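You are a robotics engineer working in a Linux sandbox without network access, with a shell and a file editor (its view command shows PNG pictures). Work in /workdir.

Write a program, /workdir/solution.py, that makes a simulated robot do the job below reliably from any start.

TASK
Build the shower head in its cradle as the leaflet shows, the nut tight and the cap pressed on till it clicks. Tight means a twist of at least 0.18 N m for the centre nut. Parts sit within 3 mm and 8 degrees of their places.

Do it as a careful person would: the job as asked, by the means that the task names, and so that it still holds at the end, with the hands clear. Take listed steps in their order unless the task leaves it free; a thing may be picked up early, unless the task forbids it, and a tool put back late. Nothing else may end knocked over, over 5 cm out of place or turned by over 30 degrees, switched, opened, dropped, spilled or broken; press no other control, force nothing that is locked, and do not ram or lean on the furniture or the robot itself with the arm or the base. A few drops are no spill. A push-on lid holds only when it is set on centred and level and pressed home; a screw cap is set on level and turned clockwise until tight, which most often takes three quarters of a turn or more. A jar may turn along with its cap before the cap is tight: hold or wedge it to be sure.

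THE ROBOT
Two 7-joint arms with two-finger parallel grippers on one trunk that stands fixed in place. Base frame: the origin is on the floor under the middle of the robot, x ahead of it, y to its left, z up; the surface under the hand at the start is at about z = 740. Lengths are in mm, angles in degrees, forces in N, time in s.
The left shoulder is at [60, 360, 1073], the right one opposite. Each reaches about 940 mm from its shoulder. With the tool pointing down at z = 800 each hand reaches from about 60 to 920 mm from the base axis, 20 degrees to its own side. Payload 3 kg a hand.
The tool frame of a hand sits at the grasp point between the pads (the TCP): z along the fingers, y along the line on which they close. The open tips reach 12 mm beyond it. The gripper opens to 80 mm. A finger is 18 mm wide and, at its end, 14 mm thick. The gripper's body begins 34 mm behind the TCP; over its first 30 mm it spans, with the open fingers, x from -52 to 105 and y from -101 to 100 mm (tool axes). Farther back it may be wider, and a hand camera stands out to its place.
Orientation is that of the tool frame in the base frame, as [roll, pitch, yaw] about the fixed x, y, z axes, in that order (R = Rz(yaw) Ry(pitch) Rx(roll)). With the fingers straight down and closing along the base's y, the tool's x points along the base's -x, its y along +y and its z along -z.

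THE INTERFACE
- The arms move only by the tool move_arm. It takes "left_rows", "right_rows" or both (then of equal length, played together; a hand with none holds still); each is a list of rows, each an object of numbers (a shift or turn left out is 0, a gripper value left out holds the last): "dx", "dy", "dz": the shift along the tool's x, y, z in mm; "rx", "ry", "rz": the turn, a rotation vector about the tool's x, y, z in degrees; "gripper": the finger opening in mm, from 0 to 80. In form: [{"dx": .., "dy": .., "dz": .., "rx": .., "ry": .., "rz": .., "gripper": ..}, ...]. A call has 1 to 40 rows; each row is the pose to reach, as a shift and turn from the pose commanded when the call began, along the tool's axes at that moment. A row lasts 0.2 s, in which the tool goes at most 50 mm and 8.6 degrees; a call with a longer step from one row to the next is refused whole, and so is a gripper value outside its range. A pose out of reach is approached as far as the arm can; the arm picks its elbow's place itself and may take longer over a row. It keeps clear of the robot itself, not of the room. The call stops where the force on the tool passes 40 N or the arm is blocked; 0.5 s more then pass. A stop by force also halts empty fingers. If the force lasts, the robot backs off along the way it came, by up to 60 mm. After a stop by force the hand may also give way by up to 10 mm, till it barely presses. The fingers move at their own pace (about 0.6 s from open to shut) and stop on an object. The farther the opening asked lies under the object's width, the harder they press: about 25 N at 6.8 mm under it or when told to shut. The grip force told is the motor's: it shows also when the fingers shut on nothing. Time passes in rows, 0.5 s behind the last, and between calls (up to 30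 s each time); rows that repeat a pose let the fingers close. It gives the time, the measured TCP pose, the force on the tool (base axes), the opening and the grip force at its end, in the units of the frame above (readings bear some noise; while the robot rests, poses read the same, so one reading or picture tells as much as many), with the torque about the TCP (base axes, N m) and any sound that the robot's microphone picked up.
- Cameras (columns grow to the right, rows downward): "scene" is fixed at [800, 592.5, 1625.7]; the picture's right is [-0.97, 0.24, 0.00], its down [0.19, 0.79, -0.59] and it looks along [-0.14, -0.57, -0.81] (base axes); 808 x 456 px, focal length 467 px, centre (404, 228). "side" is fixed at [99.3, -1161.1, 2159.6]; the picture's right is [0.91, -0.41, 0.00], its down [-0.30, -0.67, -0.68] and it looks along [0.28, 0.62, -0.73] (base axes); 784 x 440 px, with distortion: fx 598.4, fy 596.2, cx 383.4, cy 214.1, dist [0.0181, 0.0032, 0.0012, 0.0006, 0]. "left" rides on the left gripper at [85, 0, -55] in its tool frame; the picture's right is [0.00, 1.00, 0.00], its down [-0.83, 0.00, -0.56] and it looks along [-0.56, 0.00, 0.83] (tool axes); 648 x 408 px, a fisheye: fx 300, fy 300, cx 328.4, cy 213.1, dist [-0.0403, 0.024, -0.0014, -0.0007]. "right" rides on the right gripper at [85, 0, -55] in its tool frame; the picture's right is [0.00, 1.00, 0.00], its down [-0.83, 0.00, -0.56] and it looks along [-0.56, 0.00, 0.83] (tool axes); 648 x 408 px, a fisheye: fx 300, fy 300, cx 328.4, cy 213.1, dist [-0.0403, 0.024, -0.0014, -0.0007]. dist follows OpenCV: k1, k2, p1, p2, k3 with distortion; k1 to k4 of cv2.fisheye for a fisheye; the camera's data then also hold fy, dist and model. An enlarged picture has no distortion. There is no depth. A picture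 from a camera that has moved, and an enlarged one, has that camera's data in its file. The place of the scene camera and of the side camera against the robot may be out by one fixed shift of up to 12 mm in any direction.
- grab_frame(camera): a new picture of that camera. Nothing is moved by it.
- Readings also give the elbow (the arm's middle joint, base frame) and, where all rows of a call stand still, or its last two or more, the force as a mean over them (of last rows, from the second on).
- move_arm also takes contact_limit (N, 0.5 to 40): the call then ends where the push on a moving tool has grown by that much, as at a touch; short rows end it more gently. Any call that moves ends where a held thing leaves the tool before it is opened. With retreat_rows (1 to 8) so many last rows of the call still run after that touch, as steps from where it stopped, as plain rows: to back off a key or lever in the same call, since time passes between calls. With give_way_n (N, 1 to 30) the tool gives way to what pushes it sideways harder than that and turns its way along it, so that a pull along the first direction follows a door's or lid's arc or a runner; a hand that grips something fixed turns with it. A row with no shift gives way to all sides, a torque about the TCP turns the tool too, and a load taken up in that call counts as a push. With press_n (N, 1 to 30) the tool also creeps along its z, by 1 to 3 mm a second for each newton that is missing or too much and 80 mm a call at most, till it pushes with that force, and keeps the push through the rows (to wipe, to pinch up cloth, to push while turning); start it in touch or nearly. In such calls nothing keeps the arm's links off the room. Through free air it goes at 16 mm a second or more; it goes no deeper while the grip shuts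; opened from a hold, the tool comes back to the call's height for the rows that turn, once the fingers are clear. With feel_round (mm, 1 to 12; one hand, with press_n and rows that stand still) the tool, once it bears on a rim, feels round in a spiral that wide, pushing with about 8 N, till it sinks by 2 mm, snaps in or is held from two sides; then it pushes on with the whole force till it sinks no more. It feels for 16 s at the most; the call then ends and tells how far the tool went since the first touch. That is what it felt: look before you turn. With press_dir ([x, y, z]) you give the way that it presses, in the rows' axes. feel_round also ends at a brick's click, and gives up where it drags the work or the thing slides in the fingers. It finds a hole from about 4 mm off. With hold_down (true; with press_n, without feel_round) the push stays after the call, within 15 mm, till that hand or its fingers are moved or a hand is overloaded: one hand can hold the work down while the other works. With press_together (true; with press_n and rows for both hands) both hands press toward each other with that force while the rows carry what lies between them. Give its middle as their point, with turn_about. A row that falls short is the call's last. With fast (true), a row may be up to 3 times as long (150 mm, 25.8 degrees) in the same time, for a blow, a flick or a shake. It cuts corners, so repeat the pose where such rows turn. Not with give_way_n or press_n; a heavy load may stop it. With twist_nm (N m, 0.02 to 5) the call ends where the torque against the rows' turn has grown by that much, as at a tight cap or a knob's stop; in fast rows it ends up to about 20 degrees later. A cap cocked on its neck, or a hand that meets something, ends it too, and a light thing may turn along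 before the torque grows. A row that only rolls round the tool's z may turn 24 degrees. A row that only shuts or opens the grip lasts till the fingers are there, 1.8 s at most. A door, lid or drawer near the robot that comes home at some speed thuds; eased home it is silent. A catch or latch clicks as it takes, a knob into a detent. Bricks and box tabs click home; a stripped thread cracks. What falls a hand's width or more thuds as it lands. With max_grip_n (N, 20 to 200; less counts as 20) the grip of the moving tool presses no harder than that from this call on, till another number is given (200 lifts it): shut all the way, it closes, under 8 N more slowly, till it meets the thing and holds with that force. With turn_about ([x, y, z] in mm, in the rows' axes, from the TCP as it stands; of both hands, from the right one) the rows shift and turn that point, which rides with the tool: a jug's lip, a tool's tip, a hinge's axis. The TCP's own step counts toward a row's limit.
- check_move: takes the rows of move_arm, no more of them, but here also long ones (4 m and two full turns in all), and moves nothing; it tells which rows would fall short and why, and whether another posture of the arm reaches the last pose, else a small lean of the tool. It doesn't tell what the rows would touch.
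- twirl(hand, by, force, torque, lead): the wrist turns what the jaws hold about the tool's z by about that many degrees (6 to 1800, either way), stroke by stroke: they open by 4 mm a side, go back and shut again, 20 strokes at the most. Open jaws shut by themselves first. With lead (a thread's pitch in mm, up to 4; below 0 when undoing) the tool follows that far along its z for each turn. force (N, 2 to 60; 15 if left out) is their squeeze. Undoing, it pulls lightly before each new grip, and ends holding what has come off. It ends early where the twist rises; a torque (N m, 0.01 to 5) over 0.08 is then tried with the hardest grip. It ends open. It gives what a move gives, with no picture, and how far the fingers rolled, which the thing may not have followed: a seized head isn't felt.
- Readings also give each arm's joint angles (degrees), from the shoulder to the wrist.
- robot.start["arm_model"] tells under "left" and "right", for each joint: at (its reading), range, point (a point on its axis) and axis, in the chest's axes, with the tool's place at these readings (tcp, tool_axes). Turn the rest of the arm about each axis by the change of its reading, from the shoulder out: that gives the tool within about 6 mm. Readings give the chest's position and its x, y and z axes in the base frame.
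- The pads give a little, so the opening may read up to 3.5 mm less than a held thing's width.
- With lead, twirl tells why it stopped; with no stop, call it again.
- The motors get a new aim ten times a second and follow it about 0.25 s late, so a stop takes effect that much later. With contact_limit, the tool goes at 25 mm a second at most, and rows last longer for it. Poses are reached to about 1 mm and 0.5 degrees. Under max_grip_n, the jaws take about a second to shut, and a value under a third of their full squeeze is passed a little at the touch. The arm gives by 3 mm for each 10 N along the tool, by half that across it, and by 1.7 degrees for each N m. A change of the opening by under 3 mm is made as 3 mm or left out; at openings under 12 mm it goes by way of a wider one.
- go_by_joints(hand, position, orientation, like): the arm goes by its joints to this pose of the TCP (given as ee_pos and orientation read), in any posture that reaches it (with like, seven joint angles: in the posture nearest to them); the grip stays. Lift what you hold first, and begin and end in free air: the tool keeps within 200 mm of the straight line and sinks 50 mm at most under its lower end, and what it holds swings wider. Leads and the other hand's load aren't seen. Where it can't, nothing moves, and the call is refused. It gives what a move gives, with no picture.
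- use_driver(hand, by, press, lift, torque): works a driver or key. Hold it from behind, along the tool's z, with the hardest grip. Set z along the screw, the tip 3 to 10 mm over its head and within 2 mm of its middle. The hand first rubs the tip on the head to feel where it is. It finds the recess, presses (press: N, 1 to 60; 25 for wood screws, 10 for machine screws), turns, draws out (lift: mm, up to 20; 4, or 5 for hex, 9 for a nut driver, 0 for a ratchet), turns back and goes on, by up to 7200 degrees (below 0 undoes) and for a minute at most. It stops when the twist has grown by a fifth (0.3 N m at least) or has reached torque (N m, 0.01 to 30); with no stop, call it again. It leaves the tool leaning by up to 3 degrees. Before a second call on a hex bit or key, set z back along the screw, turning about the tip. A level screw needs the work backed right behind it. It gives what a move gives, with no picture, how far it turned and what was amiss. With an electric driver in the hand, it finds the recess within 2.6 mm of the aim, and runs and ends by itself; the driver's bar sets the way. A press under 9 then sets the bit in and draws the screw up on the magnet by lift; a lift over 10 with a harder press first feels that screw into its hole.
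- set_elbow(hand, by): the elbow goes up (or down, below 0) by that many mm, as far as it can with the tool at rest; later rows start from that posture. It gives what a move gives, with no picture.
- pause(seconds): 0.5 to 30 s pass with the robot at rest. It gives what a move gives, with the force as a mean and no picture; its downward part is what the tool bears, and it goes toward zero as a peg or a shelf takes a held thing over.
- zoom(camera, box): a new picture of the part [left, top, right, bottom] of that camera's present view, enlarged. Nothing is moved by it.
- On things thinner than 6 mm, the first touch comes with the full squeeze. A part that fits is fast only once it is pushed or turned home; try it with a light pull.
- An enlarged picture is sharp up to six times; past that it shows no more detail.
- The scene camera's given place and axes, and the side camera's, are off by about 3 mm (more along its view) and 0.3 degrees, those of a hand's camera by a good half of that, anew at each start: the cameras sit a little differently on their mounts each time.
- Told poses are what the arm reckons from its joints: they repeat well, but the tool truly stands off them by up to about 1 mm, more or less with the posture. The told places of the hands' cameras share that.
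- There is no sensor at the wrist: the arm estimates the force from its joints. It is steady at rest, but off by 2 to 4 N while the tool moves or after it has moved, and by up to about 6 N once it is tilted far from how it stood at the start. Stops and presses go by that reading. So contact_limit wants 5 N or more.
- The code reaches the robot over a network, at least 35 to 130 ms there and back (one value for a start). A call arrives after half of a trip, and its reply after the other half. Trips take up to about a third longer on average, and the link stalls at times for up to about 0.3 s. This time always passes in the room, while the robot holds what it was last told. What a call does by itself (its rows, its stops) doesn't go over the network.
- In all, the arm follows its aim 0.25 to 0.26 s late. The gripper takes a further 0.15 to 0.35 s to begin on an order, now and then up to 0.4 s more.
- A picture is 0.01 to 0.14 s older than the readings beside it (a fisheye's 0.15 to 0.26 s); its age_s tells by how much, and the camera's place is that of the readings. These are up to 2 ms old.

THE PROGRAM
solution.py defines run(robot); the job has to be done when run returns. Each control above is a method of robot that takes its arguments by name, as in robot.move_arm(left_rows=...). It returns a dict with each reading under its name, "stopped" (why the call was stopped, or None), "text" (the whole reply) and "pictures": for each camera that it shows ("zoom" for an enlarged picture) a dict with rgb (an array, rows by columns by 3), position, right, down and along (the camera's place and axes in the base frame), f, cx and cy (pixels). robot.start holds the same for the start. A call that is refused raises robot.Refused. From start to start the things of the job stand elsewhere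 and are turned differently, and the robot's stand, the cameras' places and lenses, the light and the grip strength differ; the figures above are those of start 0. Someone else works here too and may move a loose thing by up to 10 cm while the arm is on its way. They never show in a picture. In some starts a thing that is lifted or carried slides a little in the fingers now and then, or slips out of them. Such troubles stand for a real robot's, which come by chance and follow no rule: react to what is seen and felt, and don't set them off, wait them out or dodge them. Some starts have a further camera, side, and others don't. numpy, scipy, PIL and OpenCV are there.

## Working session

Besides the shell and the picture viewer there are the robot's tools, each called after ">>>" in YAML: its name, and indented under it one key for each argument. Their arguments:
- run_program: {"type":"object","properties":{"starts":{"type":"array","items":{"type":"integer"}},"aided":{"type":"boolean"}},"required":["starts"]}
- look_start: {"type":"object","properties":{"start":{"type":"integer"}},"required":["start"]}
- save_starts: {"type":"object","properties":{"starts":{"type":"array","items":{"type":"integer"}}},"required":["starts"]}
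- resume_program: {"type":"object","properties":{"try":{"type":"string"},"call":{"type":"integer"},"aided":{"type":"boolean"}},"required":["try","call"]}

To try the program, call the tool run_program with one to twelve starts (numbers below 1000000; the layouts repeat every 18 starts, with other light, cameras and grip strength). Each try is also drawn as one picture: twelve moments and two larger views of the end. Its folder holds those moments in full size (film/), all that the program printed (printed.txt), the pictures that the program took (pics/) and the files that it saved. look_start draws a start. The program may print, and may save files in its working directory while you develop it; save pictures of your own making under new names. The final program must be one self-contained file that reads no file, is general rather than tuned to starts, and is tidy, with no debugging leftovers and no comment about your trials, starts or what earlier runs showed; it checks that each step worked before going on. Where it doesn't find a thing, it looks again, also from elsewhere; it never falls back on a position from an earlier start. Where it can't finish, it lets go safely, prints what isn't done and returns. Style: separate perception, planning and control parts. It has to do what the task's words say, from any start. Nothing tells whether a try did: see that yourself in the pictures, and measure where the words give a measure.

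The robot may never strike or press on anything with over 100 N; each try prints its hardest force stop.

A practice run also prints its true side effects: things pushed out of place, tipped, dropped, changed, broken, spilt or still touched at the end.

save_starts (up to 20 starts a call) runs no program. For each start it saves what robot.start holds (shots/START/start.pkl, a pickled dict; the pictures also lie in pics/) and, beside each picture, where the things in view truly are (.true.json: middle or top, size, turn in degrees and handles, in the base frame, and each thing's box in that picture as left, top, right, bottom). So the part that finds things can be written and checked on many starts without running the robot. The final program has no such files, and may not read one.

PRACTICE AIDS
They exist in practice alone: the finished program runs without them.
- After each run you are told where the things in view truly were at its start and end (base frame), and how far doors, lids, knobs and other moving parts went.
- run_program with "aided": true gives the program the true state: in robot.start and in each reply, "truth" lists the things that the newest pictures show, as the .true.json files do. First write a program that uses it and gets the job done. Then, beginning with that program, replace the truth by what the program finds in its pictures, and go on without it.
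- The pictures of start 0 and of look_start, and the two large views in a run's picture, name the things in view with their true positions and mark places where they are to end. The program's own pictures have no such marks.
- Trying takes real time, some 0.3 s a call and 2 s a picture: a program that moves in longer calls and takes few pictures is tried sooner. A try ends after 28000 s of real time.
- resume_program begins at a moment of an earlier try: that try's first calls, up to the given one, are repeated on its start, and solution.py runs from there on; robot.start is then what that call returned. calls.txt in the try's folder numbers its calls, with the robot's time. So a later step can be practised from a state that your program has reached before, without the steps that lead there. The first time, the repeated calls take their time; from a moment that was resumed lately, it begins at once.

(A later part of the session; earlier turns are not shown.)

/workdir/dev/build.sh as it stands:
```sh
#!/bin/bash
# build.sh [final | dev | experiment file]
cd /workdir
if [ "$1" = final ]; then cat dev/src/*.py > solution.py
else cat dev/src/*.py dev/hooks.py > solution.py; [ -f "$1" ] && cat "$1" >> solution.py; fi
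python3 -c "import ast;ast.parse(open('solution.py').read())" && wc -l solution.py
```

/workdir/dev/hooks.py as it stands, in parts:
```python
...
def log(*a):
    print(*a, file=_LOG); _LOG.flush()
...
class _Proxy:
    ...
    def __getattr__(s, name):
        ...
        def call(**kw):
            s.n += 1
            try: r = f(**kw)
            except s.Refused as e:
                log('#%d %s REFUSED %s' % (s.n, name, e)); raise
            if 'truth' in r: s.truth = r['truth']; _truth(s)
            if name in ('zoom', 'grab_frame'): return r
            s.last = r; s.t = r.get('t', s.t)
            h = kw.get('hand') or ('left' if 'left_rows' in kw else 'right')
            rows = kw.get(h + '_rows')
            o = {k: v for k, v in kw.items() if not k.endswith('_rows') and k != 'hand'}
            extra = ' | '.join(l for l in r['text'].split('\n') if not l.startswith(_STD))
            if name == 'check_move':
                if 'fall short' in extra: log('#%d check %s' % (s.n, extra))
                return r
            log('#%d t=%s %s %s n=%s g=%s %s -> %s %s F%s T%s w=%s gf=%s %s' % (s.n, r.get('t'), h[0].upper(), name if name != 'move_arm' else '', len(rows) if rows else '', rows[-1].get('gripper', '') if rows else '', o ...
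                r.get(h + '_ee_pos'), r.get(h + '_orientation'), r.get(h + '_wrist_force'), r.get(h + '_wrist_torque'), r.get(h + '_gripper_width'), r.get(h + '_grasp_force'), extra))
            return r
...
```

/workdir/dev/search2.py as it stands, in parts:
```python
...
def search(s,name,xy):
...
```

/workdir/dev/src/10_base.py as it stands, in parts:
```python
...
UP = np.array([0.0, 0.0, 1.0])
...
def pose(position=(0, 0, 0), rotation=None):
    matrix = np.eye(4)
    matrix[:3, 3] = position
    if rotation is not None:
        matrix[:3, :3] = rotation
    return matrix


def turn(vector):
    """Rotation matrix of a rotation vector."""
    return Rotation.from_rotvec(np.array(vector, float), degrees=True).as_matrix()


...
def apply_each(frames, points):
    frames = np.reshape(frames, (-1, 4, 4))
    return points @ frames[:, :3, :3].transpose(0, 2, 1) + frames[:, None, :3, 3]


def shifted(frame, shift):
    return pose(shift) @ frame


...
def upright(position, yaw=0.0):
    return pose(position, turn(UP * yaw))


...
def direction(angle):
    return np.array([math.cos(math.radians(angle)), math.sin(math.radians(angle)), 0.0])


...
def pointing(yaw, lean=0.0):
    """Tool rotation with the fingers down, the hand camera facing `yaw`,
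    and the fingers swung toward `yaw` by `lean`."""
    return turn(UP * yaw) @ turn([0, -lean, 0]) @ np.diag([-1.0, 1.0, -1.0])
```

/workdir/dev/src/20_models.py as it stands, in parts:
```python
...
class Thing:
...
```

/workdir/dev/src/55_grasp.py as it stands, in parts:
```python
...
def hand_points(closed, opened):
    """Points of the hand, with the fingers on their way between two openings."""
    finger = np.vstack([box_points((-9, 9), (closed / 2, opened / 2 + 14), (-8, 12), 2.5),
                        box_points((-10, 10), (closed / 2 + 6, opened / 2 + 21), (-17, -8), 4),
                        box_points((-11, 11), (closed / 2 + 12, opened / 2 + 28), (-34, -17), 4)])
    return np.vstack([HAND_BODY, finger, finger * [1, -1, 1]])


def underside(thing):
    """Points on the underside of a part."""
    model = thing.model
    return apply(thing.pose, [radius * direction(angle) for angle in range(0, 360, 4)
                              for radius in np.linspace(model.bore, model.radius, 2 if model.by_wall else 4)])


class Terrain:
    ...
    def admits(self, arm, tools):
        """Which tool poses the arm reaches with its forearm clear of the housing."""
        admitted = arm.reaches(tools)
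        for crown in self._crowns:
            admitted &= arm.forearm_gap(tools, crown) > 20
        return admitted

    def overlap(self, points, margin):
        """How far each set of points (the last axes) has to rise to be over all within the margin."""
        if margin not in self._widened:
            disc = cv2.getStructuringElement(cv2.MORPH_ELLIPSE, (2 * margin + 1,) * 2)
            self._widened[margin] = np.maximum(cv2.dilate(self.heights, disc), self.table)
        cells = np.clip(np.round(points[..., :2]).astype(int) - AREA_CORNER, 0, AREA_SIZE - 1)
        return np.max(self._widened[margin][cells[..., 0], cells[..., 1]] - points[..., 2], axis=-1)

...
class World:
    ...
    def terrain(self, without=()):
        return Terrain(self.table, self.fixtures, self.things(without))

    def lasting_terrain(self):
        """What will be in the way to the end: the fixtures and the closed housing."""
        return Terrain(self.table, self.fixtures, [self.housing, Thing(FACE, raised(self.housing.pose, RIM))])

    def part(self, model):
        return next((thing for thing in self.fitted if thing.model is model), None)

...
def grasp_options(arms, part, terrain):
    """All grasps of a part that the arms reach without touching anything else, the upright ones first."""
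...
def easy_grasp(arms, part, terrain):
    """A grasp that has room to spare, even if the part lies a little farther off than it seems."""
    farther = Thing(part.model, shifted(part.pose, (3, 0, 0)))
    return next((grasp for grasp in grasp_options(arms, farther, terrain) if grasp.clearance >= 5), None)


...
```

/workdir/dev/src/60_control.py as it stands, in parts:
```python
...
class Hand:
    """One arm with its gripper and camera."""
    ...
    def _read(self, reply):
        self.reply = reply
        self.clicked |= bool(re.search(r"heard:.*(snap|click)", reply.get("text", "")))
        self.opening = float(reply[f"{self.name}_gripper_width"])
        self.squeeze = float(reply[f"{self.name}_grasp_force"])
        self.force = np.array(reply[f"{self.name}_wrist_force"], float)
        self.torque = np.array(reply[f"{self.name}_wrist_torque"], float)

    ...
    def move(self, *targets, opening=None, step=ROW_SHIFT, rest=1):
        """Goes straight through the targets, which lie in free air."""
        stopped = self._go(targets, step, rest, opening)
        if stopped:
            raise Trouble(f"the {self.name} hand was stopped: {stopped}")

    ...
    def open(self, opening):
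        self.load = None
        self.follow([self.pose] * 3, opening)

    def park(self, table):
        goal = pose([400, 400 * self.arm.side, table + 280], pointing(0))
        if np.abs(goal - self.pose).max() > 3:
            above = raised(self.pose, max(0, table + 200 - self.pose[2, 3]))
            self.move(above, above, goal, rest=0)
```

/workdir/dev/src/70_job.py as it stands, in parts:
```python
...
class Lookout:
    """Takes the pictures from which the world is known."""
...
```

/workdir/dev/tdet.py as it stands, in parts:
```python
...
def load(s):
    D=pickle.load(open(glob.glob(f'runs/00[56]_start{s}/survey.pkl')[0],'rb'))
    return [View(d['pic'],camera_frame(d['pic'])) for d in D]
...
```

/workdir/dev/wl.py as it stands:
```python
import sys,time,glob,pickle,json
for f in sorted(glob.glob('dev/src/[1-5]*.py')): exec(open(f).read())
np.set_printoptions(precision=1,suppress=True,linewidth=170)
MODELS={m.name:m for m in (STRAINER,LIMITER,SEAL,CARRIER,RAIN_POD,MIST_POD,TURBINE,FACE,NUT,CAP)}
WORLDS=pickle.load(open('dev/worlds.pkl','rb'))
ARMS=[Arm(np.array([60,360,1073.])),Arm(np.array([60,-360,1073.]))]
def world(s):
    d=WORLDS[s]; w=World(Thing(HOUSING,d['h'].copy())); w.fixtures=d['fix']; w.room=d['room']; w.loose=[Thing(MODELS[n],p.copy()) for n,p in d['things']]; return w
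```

```bash
cd /workdir; grep -c "joint 1 at its end" runs/*/log.txt | grep -v ":0"; grep "joint 1 at its end" runs/019*/log.txt runs/02*/log.txt | sed -E 's/ F\[.*gf=[0-9.]+//; s/out of reach, approached as far as the arm can//; s/\(1 is at the shoulder\)//' | cut -c1-220 | head -20;  grep "joint 7 at its end" runs/019*/log.txt runs/02*/log.txt | sed -E 's/ F\[.*gf=[0-9.]+//; s/out of reach, approached as far as the arm can//; s/\(1 is at the shoulder\)//' | cut -c1-220; grep "stretched" runs/02*/log.txt | sed -E 's/ F\[.*gf=[0-9.]+//; s/out of reach, approached as far as the arm can//; s/\(1 is at the shoulder\)//' | cut -c1-220; grep "joint 1 at its end" runs/012*/log.txt | cut -c1-220 | head -8
```

```text
runs/019_start1/log.txt:45
runs/019_start12/log.txt:42
runs/019_start15/log.txt:38
runs/019_start6/log.txt:10
runs/020_start15/log.txt:4
runs/021_start15/log.txt:5
runs/019_start1/log.txt:#529 t=775.7 R  n=8 g=80.0  -> [735.1, -64.6, 1040.3] [-180.0, 0.0, -180.0] right hand : row 7 (row 7: joint 1 at its end ; short by 4.0 mm and 0.0 degrees)
runs/019_start1/log.txt:#607 t=876.0 R  n=8 g=80.0  -> [735.1, -64.0, 1040.2] [-179.8, 0.0, 179.8] right hand : row 7 (row 7: joint 1 at its end ; short by 4.0 mm and 0.0 degrees)
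runs/019_start1/log.txt:#620 t=896.4 L  n=8 g=80.0  -> [804.0, 175.6, 1040.5] [-179.9, 0.3, -179.9] left hand : row 5 (row 5: joint 1 at its end ; short by 38.0 mm and 0.0 degrees)
runs/019_start1/log.txt:#622 t=897.3 L  n=5 g=80.0  -> [799.7, 171.7, 1040.6] [179.9, -0.1, -179.9] left hand : row 1 (row 1: joint 1 at its end ; short by 31.0 mm and 4.0 degrees)
runs/019_start1/log.txt:#703 t=1009.5 L  n=8 g=80.0  -> [804.5, 175.5, 1040.2] [-179.8, 0.1, -179.9] left hand : row 5 (row 5: joint 1 at its end ; short by 39.0 mm and 0.0 degrees)
runs/019_start1/log.txt:#705 t=1010.6 L  n=5 g=80.0  -> [800.0, 171.8, 1039.6] [180.0, -0.4, -179.9] left hand : row 1 (row 1: joint 1 at its end ; short by 30.0 mm and 4.0 degrees)
runs/019_start1/log.txt:#768 t=1092.5 R  n=8 g=80.0  -> [736.5, -65.7, 1040.9] [180.0, 0.1, 179.6] right hand : row 7 (row 7: joint 1 at its end ; short by 5.0 mm and 0.0 degrees)
runs/019_start1/log.txt:#781 t=1112.3 L  n=8 g=80.0  -> [804.5, 175.2, 1039.9] [-179.9, 0.1, -179.8] left hand : row 5 (row 5: joint 1 at its end ; short by 38.0 mm and 0.0 degrees)
runs/019_start1/log.txt:#783 t=1113.3 L  n=5 g=80.0  -> [799.5, 171.3, 1040.4] [179.9, -0.4, -179.8] left hand : row 1 (row 1: joint 1 at its end ; short by 31.0 mm and 4.0 degrees)
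runs/019_start1/log.txt:#846 t=1192.2 R  n=8 g=80.0  -> [735.5, -63.3, 1040.8] [-180.0, -0.1, 179.9] right hand : row 7 (row 7: joint 1 at its end ; short by 4.0 mm and 0.0 degrees)
runs/019_start1/log.txt:#859 t=1210.6 L  n=8 g=80.0  -> [803.6, 171.8, 1039.8] [179.7, 0.4, 179.8] left hand : row 5 (row 5: joint 1 at its end ; short by 36.0 mm and 0.0 degrees)
runs/019_start1/log.txt:#861 t=1211.5 L  n=5 g=80.0  -> [800.0, 169.8, 1040.0] [-180.0, -0.2, 179.9] left hand : row 1 (row 1: joint 1 at its end ; short by 30.0 mm and 4.0 degrees)
runs/019_start1/log.txt:#929 t=1303.1 R  n=8 g=80.0  -> [735.2, -65.6, 1039.7] [179.8, 0.0, -179.9] right hand : row 7 (row 7: joint 1 at its end ; short by 5.0 mm and 0.0 degrees)
runs/019_start1/log.txt:#942 t=1321.5 L  n=8 g=80.0  -> [803.5, 173.0, 1039.9] [-179.9, 0.0, 180.0] left hand : row 5 (row 5: joint 1 at its end ; short by 37.0 mm and 0.0 degrees)
runs/019_start1/log.txt:#944 t=1322.5 L  n=5 g=80.0  -> [799.1, 170.3, 1040.4] [180.0, -0.5, 180.0] left hand : row 1 (row 1: joint 1 at its end ; short by 30.0 mm and 4.0 degrees)
runs/019_start1/log.txt:#1020 t=1422.8 L  n=8 g=80.0  -> [804.4, 174.3, 1040.6] [-179.9, 0.4, -180.0] left hand : row 5 (row 5: joint 1 at its end ; short by 38.0 mm and 0.0 degrees)
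runs/019_start1/log.txt:#1022 t=1423.9 L  n=5 g=80.0  -> [799.8, 170.8, 1040.8] [-179.6, -0.2, -179.9] left hand : row 1 (row 1: joint 1 at its end ; short by 30.0 mm and 4.0 degrees)
runs/019_start1/log.txt:#1098 t=1525.9 L  n=8 g=80.0  -> [804.7, 174.7, 1039.3] [-179.9, 0.2, 179.7] left hand : row 5 (row 5: joint 1 at its end ; short by 39.0 mm and 0.0 degrees)
runs/019_start1/log.txt:#1100 t=1526.8 L  n=5 g=80.0  -> [799.9, 170.5, 1039.2] [-180.0, -0.3, -179.7] left hand : row 1 (row 1: joint 1 at its end ; short by 31.0 mm and 4.0 degrees)
runs/019_start1/log.txt:#1168 t=1618.6 R  n=8 g=80.0  -> [735.9, -63.9, 1041.0] [179.9, 0.2, 179.8] right hand : row 7 (row 7: joint 1 at its end ; short by 4.0 mm and 0.0 degrees)
runs/020_start1/log.txt:#168 t=311.1 L  n=8 g=80.0  -> [804.1, 106.3, 1040.7] [-179.8, 0.1, -179.9] left hand : row 6 (row 6: the arm is stretched; short by 9.0 mm and 0.0 degrees)
runs/020_start1/log.txt:#246 t=431.5 L  n=8 g=80.0  -> [805.1, 106.8, 1040.5] [-179.9, 0.3, 180.0] left hand : row 6 (row 6: the arm is stretched; short by 8.0 mm and 0.0 degrees)
runs/020_start1/log.txt:#332 t=570.0 L  n=8 g=80.0  -> [804.5, 104.7, 1040.2] [179.8, 0.4, -179.9] left hand : row 6 (row 6: the arm is stretched; short by 6.0 mm and 0.0 degrees)
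runs/020_start12/log.txt:#153 t=276.2 L  n=8 g=80.0  -> [804.0, 107.5, 1040.5] [179.9, 0.0, -179.9] left hand : row 6 (row 6: the arm is stretched; short by 8.0 mm and 0.0 degrees)
runs/020_start15/log.txt:#116 t=204.2 L  n=8 g=80.0  -> [802.6, 99.1, 1039.6] [-179.8, 0.2, 179.8] left hand : row 7 (row 7: the arm is stretched; short by 40.0 mm and 0.0 degrees)
runs/020_start15/log.txt:#270 t=481.3 L  n=8 g=80.0  -> [804.5, 105.7, 1039.5] [179.8, 0.3, 180.0] left hand : row 6 (row 6: the arm is stretched; short by 7.0 mm and 0.0 degrees)
runs/021_start13/log.txt:#312 t=564.2 L  n=8 g=80.0  -> [801.1, 99.2, 1041.2] [-179.7, 0.1, 179.9] left hand : row 7 (row 7: the arm is stretched; short by 39.0 mm and 0.0 degrees)
runs/021_start13/log.txt:#390 t=666.4 L  n=8 g=80.0  -> [803.6, 104.6, 1040.3] [179.9, 0.3, -179.9] left hand : row 6 (row 6: the arm is stretched; short by 6.0 mm and 0.0 degrees)
runs/021_start15/log.txt:#120 t=238.2 L  n=8 g=80.0  -> [803.1, 104.5, 1042.0] [-180.0, 0.2, 179.7] left hand : row 6 (row 6: the arm is stretched; short by 6.0 mm and 0.0 degrees)
runs/021_start16/log.txt:#199 t=337.8 L  n=8 g=80.0  -> [803.2, 104.9, 1039.9] [179.8, 0.2, -179.8] left hand : row 6 (row 6: the arm is stretched; short by 6.0 mm and 0.0 degrees)
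runs/021_start16/log.txt:#326 t=585.0 L  n=8 g=80.0  -> [803.5, 106.8, 1038.9] [179.9, 0.1, -180.0] left hand : row 6 (row 6: the arm is stretched; short by 8.0 mm and 0.0 degrees)
runs/021_start17/log.txt:#130 t=262.4 L  n=8 g=80.0  -> [804.9, 107.4, 1041.0] [-180.0, 0.2, -179.9] left hand : row 6 (row 6: the arm is stretched; short by 10.0 mm and 0.0 degrees)
runs/021_start7/log.txt:#131 t=226.0 L  n=8 g=80.0  -> [804.5, 106.8, 1040.4] [179.8, 0.3, 180.0] left hand : row 6 (row 6: the arm is stretched; short by 9.0 mm and 0.0 degrees)
runs/021_start7/log.txt:#209 t=332.6 L  n=8 g=80.0  -> [804.4, 105.7, 1041.3] [-179.9, 0.2, 179.9] left hand : row 6 (row 6: the arm is stretched; short by 6.0 mm and 0.0 degrees)
```

```bash
cd /workdir; python3 - <<'E'
s=open('dev/hooks.py').read()
s=s.replace("w=%s gf=%s %s' %","w=%s gf=%s J%s %s' %").replace("r.get(h + '_grasp_force'), extra))","r.get(h + '_grasp_force'), str([round(a) for a in r.get(h + '_joint angles', [])]).replace(' ', ''), extra))")
open('dev/hooks.py','w').write(s)
E
cat > dev/e6.py <<'E'
def experiment(robot):
    hands=[Hand(robot,n) for n in ('left','right')]
    for k in range(4):
        ahead,aside=Lookout.SHIFTS[k%3]
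        for hand in hands:
            hand.park(740)
            for x,y,lean in Lookout.VIEWPOINTS:
                hand.move(pose([x+ahead,hand.arm.side*y+aside,1040],pointing(0,lean)),opening=80)
            hand.park(740)
    for hand in hands:
        r=hand.reply
        hand._read(robot.go_by_joints(hand=hand.name,position=r[hand.name+'_ee_pos'],orientation=r[hand.name+'_orientation'],like=robot.start[hand.name+'_joint angles']))
        hand.move(pose([700,-100*hand.arm.side,950],pointing(0)))
        hand.park(740)
E
dev/build.sh dev/e6.py
```

```text
1970 solution.py
```

>>> run_program:
  starts: [15]

```text
start 15: the program ran to its end; ended at 130 s after 64 calls; force stops 0; side effects: none; picture: runs/022_start15/film.png
truly, at the start (base frame, mm): white strainer middle [845.0, -405.0, 744.0], turned -15.0 degrees; flow limiter middle [491.0, -6.0, 744.0], turned 3.0 degrees; rubber seal middle [635.0, 95.0, 753.0], turned -90.0 degrees; pod carrier middle [536.0, 328.0, 747.0], turned -115.0 degrees; rain pod middle [564.0, -138.0, 750.0], turned -162.0 degrees; mist pod middle [825.0, -127.0, 750.0], turned -37.0 degrees; rain pod middle [556.0, -397.0, 750.0], turned -103.0 degrees; mist pod middle [444.0, -260.0, 750.0], turned -36.0 degrees; rain pod middle [674.0, -261.0, 750.0], turned -120.0 degrees; mist pod middle [647.0, -375.0, 750.0], turned 62.0 degrees; pulse turbine middle [700.0, -447.0, 745.0], turned 4.0 degrees; spray face middle [845.0, -485.0, 754.0], turned 124.0 degrees; centre nut middle [820.0, -38.0, 746.0], turned 30.0 degrees; trim cap middle [818.0, 280.0, 748.0], turned 164.0 degrees
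truly, at the end (base frame, mm): white strainer middle [845.0, -405.0, 744.0], turned -15.0 degrees; flow limiter middle [491.0, -6.0, 744.0], turned 3.0 degrees; rubber seal middle [635.0, 95.0, 753.0], turned -90.0 degrees; pod carrier middle [536.0, 328.0, 747.0], turned -115.0 degrees; rain pod middle [564.0, -138.0, 750.0], turned -162.0 degrees; mist pod middle [825.0, -127.0, 750.0], turned -37.0 degrees; rain pod middle [556.0, -397.0, 750.0], turned -103.0 degrees; mist pod middle [444.0, -260.0, 750.0], turned -36.0 degrees; rain pod middle [674.0, -261.0, 750.0], turned -120.0 degrees; mist pod middle [647.0, -375.0, 750.0], turned 62.0 degrees; pulse turbine middle [700.0, -447.0, 745.0], turned 4.0 degrees; spray face middle [845.0, -485.0, 754.0], turned 124.0 degrees; centre nut middle [820.0, -38.0, 746.0], turned 30.0 degrees; trim cap middle [818.0, 280.0, 748.0], turned 164.0 degrees
```

```bash
cd /workdir; sed -E 's/ F\[.*gf=[0-9.]+//; s/out of reach, approached as far as the arm can//; s/\(1 is at the shoulder\)//; s/ n=[0-9]+ g=[0-9.]*//; s/\] \[[^]]*\]/]/' runs/022_start15/log.txt | grep " L " | cut -c1-300 | cut -d' ' -f1,4- 
```

```text
#1   -> [400.4, 400.0, 1020.6] J[19,-37,-26,158,-18,57,8] 
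#2   -> [520.6, 419.8, 1039.9] J[26,-2,-32,123,-3,77,-5] 
#3   -> [689.4, 420.9, 1038.8] J[18,32,-31,80,12,90,-13] 
#4   -> [780.0, 400.4, 1040.1] J[17,37,-28,74,17,74,-12] 
#5   -> [778.7, 129.1, 1041.6] J[32,44,-23,60,16,78,11] 
#6   -> [690.6, 130.0, 1040.0] J[32,38,-21,68,17,94,12] 
#7   -> [519.6, 130.0, 1040.1] J[43,6,-20,114,9,78,20] 
#8   -> [401.5, 400.3, 1020.0] J[25,-39,-32,158,-23,58,12] 
#17   -> [473.6, 490.3, 1040.3] J[31,-10,-44,129,-11,76,-8] 
#18   -> [645.0, 489.4, 1039.6] J[24,28,-44,91,13,86,-22] 
#19   -> [734.9, 470.2, 1040.7] J[22,31,-40,87,21,69,-21] 
#20   -> [735.0, 199.9, 1038.9] J[41,32,-36,84,19,70,3] 
#21   -> [645.2, 200.1, 1040.5] J[42,26,-34,89,17,87,4] 
#22   -> [474.7, 199.7, 1039.8] J[51,-7,-32,128,3,75,20] 
#23   -> [400.8, 400.1, 1020.0] J[32,-42,-38,158,-28,60,16] 
#31   -> [545.4, 349.5, 1040.0] J[49,3,-49,118,2,78,0] 
#32   -> [714.6, 350.8, 1039.1] J[29,40,-42,72,23,95,-12] 
#33   -> [805.4, 329.6, 1040.4] J[27,46,-41,63,29,80,-10] 
#34   -> [803.9, 107.4, 1040.5] J[27,64,-31,25,28,94,14] left hand : row 6 (row 6: the arm is stretched; short by 9.0 mm and 0.0 degrees)
#35   -> [714.9, 61.2, 1039.5] J[29,63,-27,23,30,112,20] 
#36   -> [544.6, 60.2, 1041.3] J[64,19,-40,101,20,82,18] 
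#37   -> [399.8, 398.6, 1020.5] J[38,-45,-44,157,-33,64,21] 
#45   -> [520.4, 417.8, 1040.0] J[62,-5,-67,123,-6,77,-2] 
#46   -> [688.9, 423.2, 1040.1] J[33,40,-54,80,25,93,-21] 
#47   -> [780.3, 399.8, 1040.2] J[31,45,-52,73,34,78,-20] 
#48   -> [780.3, 129.6, 1039.5] J[42,51,-45,58,34,83,5] 
#49   -> [690.3, 131.3, 1039.9] J[46,44,-46,67,32,98,5] 
#50   -> [519.9, 130.3, 1040.5] J[78,10,-57,113,15,79,15] 
#51   -> [398.9, 398.9, 1020.8] J[44,-50,-49,156,-39,68,26] 
#59 go_by_joints n= g= {'position': [398.9, 398.9, 1020.8], 'orientation': [180.0, -0.1, -179.7], 'like': [41.7, -22.9, 7.6, 135.2, 3.1, 67.6, 47.5]} -> [398.9, 398.9, 1020.6] J[21,-38,-28,158,-20,58,10] 
#60   -> [700.7, -98.6, 948.7] J[40,57,-10,49,8,75,33] 
#61   -> [401.8, 400.1, 1019.4] J[20,-37,-27,158,-19,57,8] 
```

```bash
cd /workdir; cat > dev/tmove.py <<'E'
exec(open('dev/wl.py').read())
rng=np.random.default_rng(0); out=[]
for s in range(18):
    w=world(s); L=w.lasting_terrain(); n=bad=0; B=[]
    for p in w.loose:
        if p.model.large or not easy_grasp(ARMS,p,L): continue
        T=w.terrain(without=[p]); k=0
        for _ in range(200):
            q=Thing(p.model,shifted(p.pose,rng.uniform(50,100)*direction(rng.uniform(0,360))))
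            if T.overlap(underside(q)+UP,5)>0: continue
            k+=1; n+=1
            if q.pose[0,3]>650 or q.pose[0,3]<330:
              if next(grasp_options(ARMS,q,L),None) is None: bad+=1; B.append((p.model.name,*(q.pose-w.housing.pose)[:2,3].round().astype(int).tolist())); out.append((s,p.model.name,q.pose))
            if k==20: break
    print(s,w.housing.pose[:2,3],'%.1f%%'%(100*bad/n),[(b[0][:4],*b[1:]) for b in B][:9],flush=True)
pickle.dump(out,open('dev/stuck.pkl','wb'))
E
time python3 dev/tmove.py
```

```text
0 [650.   0.] 1.8% [('mist', 103, -19), ('mist', 109, 19), ('mist', 116, 4), ('mist', 221, -20)]
1 [650.   0.] 3.5% [('flow', 234, -21), ('turb', 311, -324), ('turb', 302, -300), ('turb', 305, -342), ('turb', 317, -393), ('turb', 315, -395), ('turb', 312, -304)]
2 [650.  50.] 3.2% [('mist', 220, -29), ('mist', 216, -59), ('mist', 107, -34), ('mist', 107, -19), ('turb', 188, -48), ('turb', 200, -57), ('turb', 207, -57)]
3 [650.   0.] 3.2% [('stra', 124, -13), ('stra', 115, -18), ('stra', 136, 33), ('stra', 124, 15), ('stra', 111, -2), ('stra', 136, 23), ('stra', 126, -13)]
4 [ 650. -100.] 2.3% [('rain', 108, 24), ('rain', 220, 47), ('rain', 225, 81), ('trim', 208, 80), ('trim', 209, 81)]
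5 [650.   0.] 1.8% [('mist', 122, -1), ('turb', 135, -15), ('turb', 118, 13), ('turb', 120, -4)]
6 [ 650. -100.] 5.0% [('stra', 105, 56), ('stra', 111, 23), ('stra', 110, 24), ('stra', 115, 35), ('stra', 190, 82), ('flow', 113, 20), ('flow', 117, 47), ('flow', 104, 29), ('flow', 197, -15)]
7 [650.   0.] 0.5% [('flow', 211, -20)]
8 [650. 100.] 0.5% [('turb', 277, -319)]
9 [650. -50.] 0.0% []
10 [ 650. -100.] 9.5% [('mist', 300, -380), ('mist', 309, -369), ('mist', 324, -385), ('mist', 334, -329), ('mist', 305, -381), ('mist', 285, -453), ('mist', 299, -310), ('mist', 301, -335), ('turb', 310, -196)]
11 [650.   0.] 0.0% []
12 [750.   0.] 0.0% []
13 [650.  50.] 1.0% [('mist', 192, -38), ('mist', 107, 5)]
14 [650. 100.] 0.0% []
15 [ 700. -100.] 0.0% []
16 [700. -50.] 1.1% [('rain', 116, -60), ('rain', 99, -51)]
17 [700. -50.] 0.0% []
real	1m34.409s
user	1m33.870s
sys	0m0.700s
```

```bash
cd /workdir; python3 - <<'E'
import re,glob,ast
import numpy as np
for f in sorted(glob.glob('runs/01[789]*/log.txt')+glob.glob('runs/02[01]*/log.txt')):
    L=open(f).read().split('\n'); last=None; loose=[]
    for i,l in enumerate(L):
        if l.startswith('>> take'):
            m=re.search(r'grasp\(([a-z ]+)@\[([^\]]*)\]',l); last=(m.group(1),np.array(m.group(2).split(),float))
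        if l.startswith('   loose'): loose=ast.literal_eval(l[9:])
        if 'TROUBLE in take' in l:
            nx=next((ast.literal_eval(x[9:]) for x in L[i:] if x.startswith('   loose')),[])
            c=[np.array(t[1:3])-last[1][:2] for t in nx if last[0].startswith(t[0]) and not any(o[0]==t[0] and np.hypot(o[1]-t[1],o[2]-t[2])<12 for o in loose)]
            t=[x for x in L[:i] if ' t=' in x][-1].split()[1]
            print(f[5:16],t,last[0],last[1][:2].round(),[ (x.round().tolist(),round(np.hypot(*x))) for x in c],l[20:50])
E
```

```text
017_start0/ t=652.7 spray face [ 707. -369.] [([-55.0, 7.0], 55)] the fingers didn't close on th
017_start5/ t=117.2 strainer [ 618. -382.] [([50.0, -52.0], 72)] the fingers didn't close on th
019_start10 t=210.9 flow limiter [866. -32.] [] the fingers met something over
019_start10 t=272.0 flow limiter [866. -32.] [] the fingers met something over
019_start10 t=332.5 flow limiter [866. -32.] [] the fingers met something over
019_start10 t=394.1 flow limiter [866. -32.] [] the fingers met something over
019_start10 t=452.8 flow limiter [866. -30.] [] the right hand was stopped: st
019_start10 t=512.4 flow limiter [866. -32.] [] the fingers met something over
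019_start10 t=572.8 flow limiter [866. -34.] [] the fingers met something over
019_start12 t=231.9 rain pod [ 660. -158.] [([-74.0, 12.0], 75)] the rain pod isn't where it wa
019_start3/ t=351.6 rain pod [ 458. -190.] [([56.0, -22.0], 60)] the fingers didn't close on th
019_start4/ t=574.3 spray face [ 431. -425.] [([-39.0, 51.0], 64)] the fingers didn't close on th
019_start6/ t=388.0 mist pod [ 546. -402.] [([40.0, 54.0], 67)] the fingers didn't close on th
020_start1/ t=471.0 seal [435. 343.] [([-20.0, 68.0], 71)] the fingers met something over
020_start15 t=588.0 rain pod [ 554. -398.] [([-98.0, 16.0], 99)] the rain pod isn't where it wa
021_start13 t=543.9 mist pod [820. -64.] [([-48.0, 84.0], 97)] the fingers didn't close on th
021_start14 t=257.4 rain pod [ 652. -276.] [([52.0, 68.0], 86)] the rain pod isn't where it wa
021_start15 t=217.9 seal [ 415. -400.] [([-42.0, -74.0], 86)] the fingers met something over
021_start16 t=619.4 flow limiter [610. 292.] [([32.0, 80.0], 86)] the flow limiter isn't where i
021_start7/ t=149.6 flow limiter [790. -48.] [([-36.0, 44.0], 57)] the fingers didn't close on th
```

```bash
cd /workdir; cat > dev/tnudge.py <<'E'
exec(open('dev/wl.py').read())
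def pushes(arms, part, world, SL=(0,15,-15,28,-28,38,-38), LE=(0,10,-10,20,-20,-32)):
    terrain, around, lasting = world.terrain(without=[part]), world.terrain(), world.lasting_terrain()
    res=[]
    @functools.cache
    def good(angle,length):
        end=Thing(part.model,shifted(part.pose,length*direction(angle)))
        if terrain.overlap(underside(end)+UP,2)>0: return -1
        g=next((g for g in grasp_options(arms,end,lasting) if g.clearance>=3),None)
        return 1 if g else 0
    for opening,finger in ((0,0),(80,47),(80,-47)):
        points=hand_points(opening,opening); tip=np.array([0,finger,12.]); ftip=points[(points[:,2]>5)]
        base=[]
        for quarter,lean,side in itertools.product((0,90,180,270),LE,SL):
            if finger*side<0 and abs(side)>0: pass
            D=pointing(quarter)
            a,b=(turn(-lean*D[:,1]),turn(side*D[:,0]))
            R=(a@b if quarter%180==0 else b@a)@D
            low=(ftip@R.T)[:,2].min(); mine=ftip[np.abs(ftip[:,1]-finger)<15]
            if (mine@R.T)[:,2].min()>low+1.5: continue
            for back in (13,22):
              for h in (2,6.5):
                if h>part.model.height-4: continue
                p=-(R@tip); p[2]=h-low; p[0]-=part.model.radius+back
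                base.append((pose(p,R),quarter,lean,side,back,h))
        B=np.array([b[0] for b in base])
        for angle in range(0,360,15):
            for arm in arms:
                tools=upright(part.pose[:3,3],angle)@B; idx=np.arange(len(B))
                k=terrain.admits(arm,tools); idx=idx[k]
                if not len(idx): continue
                idx=idx[around.overlap(apply_each(tools[idx],points),3)<-0.8]
                for length in range(8,110,8):
                    if not len(idx): break
                    t=shifted(tools[idx],length*direction(angle)); idx=idx[terrain.admits(arm,t)&(terrain.overlap(apply_each(t,points),3)<-0.8)]
                    if not len(idx): break
                    if length<24: continue
                    i=min(idx,key=lambda i:abs(base[i][2])+abs(base[i][3])+base[i][4]); mv=length-(base[i][4]-9)
                    g=good(angle,int(mv//8*8))
                    if g<0: break
                    res.append((g,abs(base[i][2])+abs(base[i][3]),'LR'[int(arm.side<0)],angle,mv,opening,base[i][1:]))
    return res
if __name__=='__main__':
  S=pickle.load(open('dev/stuck.pkl','rb')); S=[(7,'flow limiter',pose([754,-4,740])),(13,'mist pod',pose([774,21,740]))]+[x for x in S if x[2][0,3]<900][::2]
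  for s,n,p in S[int(sys.argv[1])::2]:
    w=world(s); part=Thing(MODELS[n],p); w.loose=[part]; t0=time.time(); r=pushes(ARMS,part,w)
    ok=sorted([x for x in r if x[0]],key=lambda x:(x[1],x[4])); 
    print(s,n[:6],(p-w.housing.pose)[:2,3],'%.0fs'%(time.time()-t0),len(r),len(ok),ok[0][2:] if ok else ('longest',max(r,key=lambda x:x[4])[2:]) if r else '',flush=True)
E
(python3 dev/tnudge.py 0 > /tmp/a0 & python3 dev/tnudge.py 1 > /tmp/a1; wait); cat /tmp/a0 /tmp/a1
```

```text
7 flow l [104.  -4.] 8s 25 2 ('R', 60, 51, 80, (90, 20, 38, 22, 2))
0 mist p [103.5 -19.2] 24s 86 38 ('R', 240, 20, 80, (270, 10, 28, 13, 6.5))
1 flow l [234.2 -20.6] 0s 0 0 
2 mist p [107.3 -18.6] 18s 73 36 ('L', 285, 28, 80, (270, 10, -28, 13, 6.5))
3 strain [124.  -13.2] 16s 67 19 ('L', 285, 35, 80, (90, -10, 38, 22, 2))
3 strain [110.9  -2.1] 8s 21 2 ('R', 60, 51, 80, (270, -20, -38, 22, 2))
4 rain p [220.3  47.5] 1s 6 0 ('longest', ('R', 60, 20, 80, (90, -20, 0, 13, 6.5)))
5 mist p [121.6  -0.7] 15s 77 22 ('R', 60, 35, 80, (90, 10, 28, 22, 6.5))
6 strain [104.9  55.9] 30s 186 120 ('L', 210, 11, 80, (0, 0, 0, 22, 2))
6 strain [189.6  82.4] 5s 246 174 ('R', 345, 11, 80, (180, -10, 0, 22, 2))
6 flow l [196.6 -15. ] 2s 28 7 ('R', 120, 20, 80, (90, -32, 15, 13, 2))
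13 mist p [107.1   5. ] 19s 61 24 ('L', 105, 11, 80, (270, -10, 28, 22, 6.5))
13 mist p [124. -29.] 21s 102 44 ('L', 255, 27, 80, (90, 0, 15, 22, 2))
0 mist p [116.2   3.7] 19s 85 23 ('L', 300, 43, 80, (270, 10, -28, 22, 6.5))
2 mist p [216.1 -58.9] 1s 1 0 ('longest', ('R', 90, 20, 80, (90, -32, 38, 13, 6.5)))
2 turbin [200.2 -56.9] 2s 34 9 ('L', 285, 19, 80, (270, -20, 0, 22, 2))
3 strain [135.9  33.2] 16s 132 64 ('L', 300, 51, 80, (270, 0, 0, 22, 2))
3 strain [126.2 -13.1] 19s 99 33 ('L', 270, 27, 80, (90, 0, 28, 22, 2))
4 trim c [208.5  79.7] 2s 57 1 ('R', 75, 28, 80, (90, -20, 0, 13, 6.5))
5 turbin [117.5  12.6] 13s 78 20 ('L', 315, 43, 80, (90, -20, 28, 22, 2))
6 strain [110.3  23.8] 11s 38 10 ('R', 75, 35, 80, (270, -10, -15, 22, 2))
6 flow l [117.2  46.5] 34s 185 112 ('R', 90, 20, 80, (270, -10, 0, 13, 2))
7 flow l [211.4 -19.7] 2s 31 7 ('R', 120, 35, 80, (90, -32, 15, 22, 2))
16 rain p [ 99.4 -50.8] 15s 102 26 ('R', 210, 11, 0, (90, -20, -15, 22, 6.5))
```

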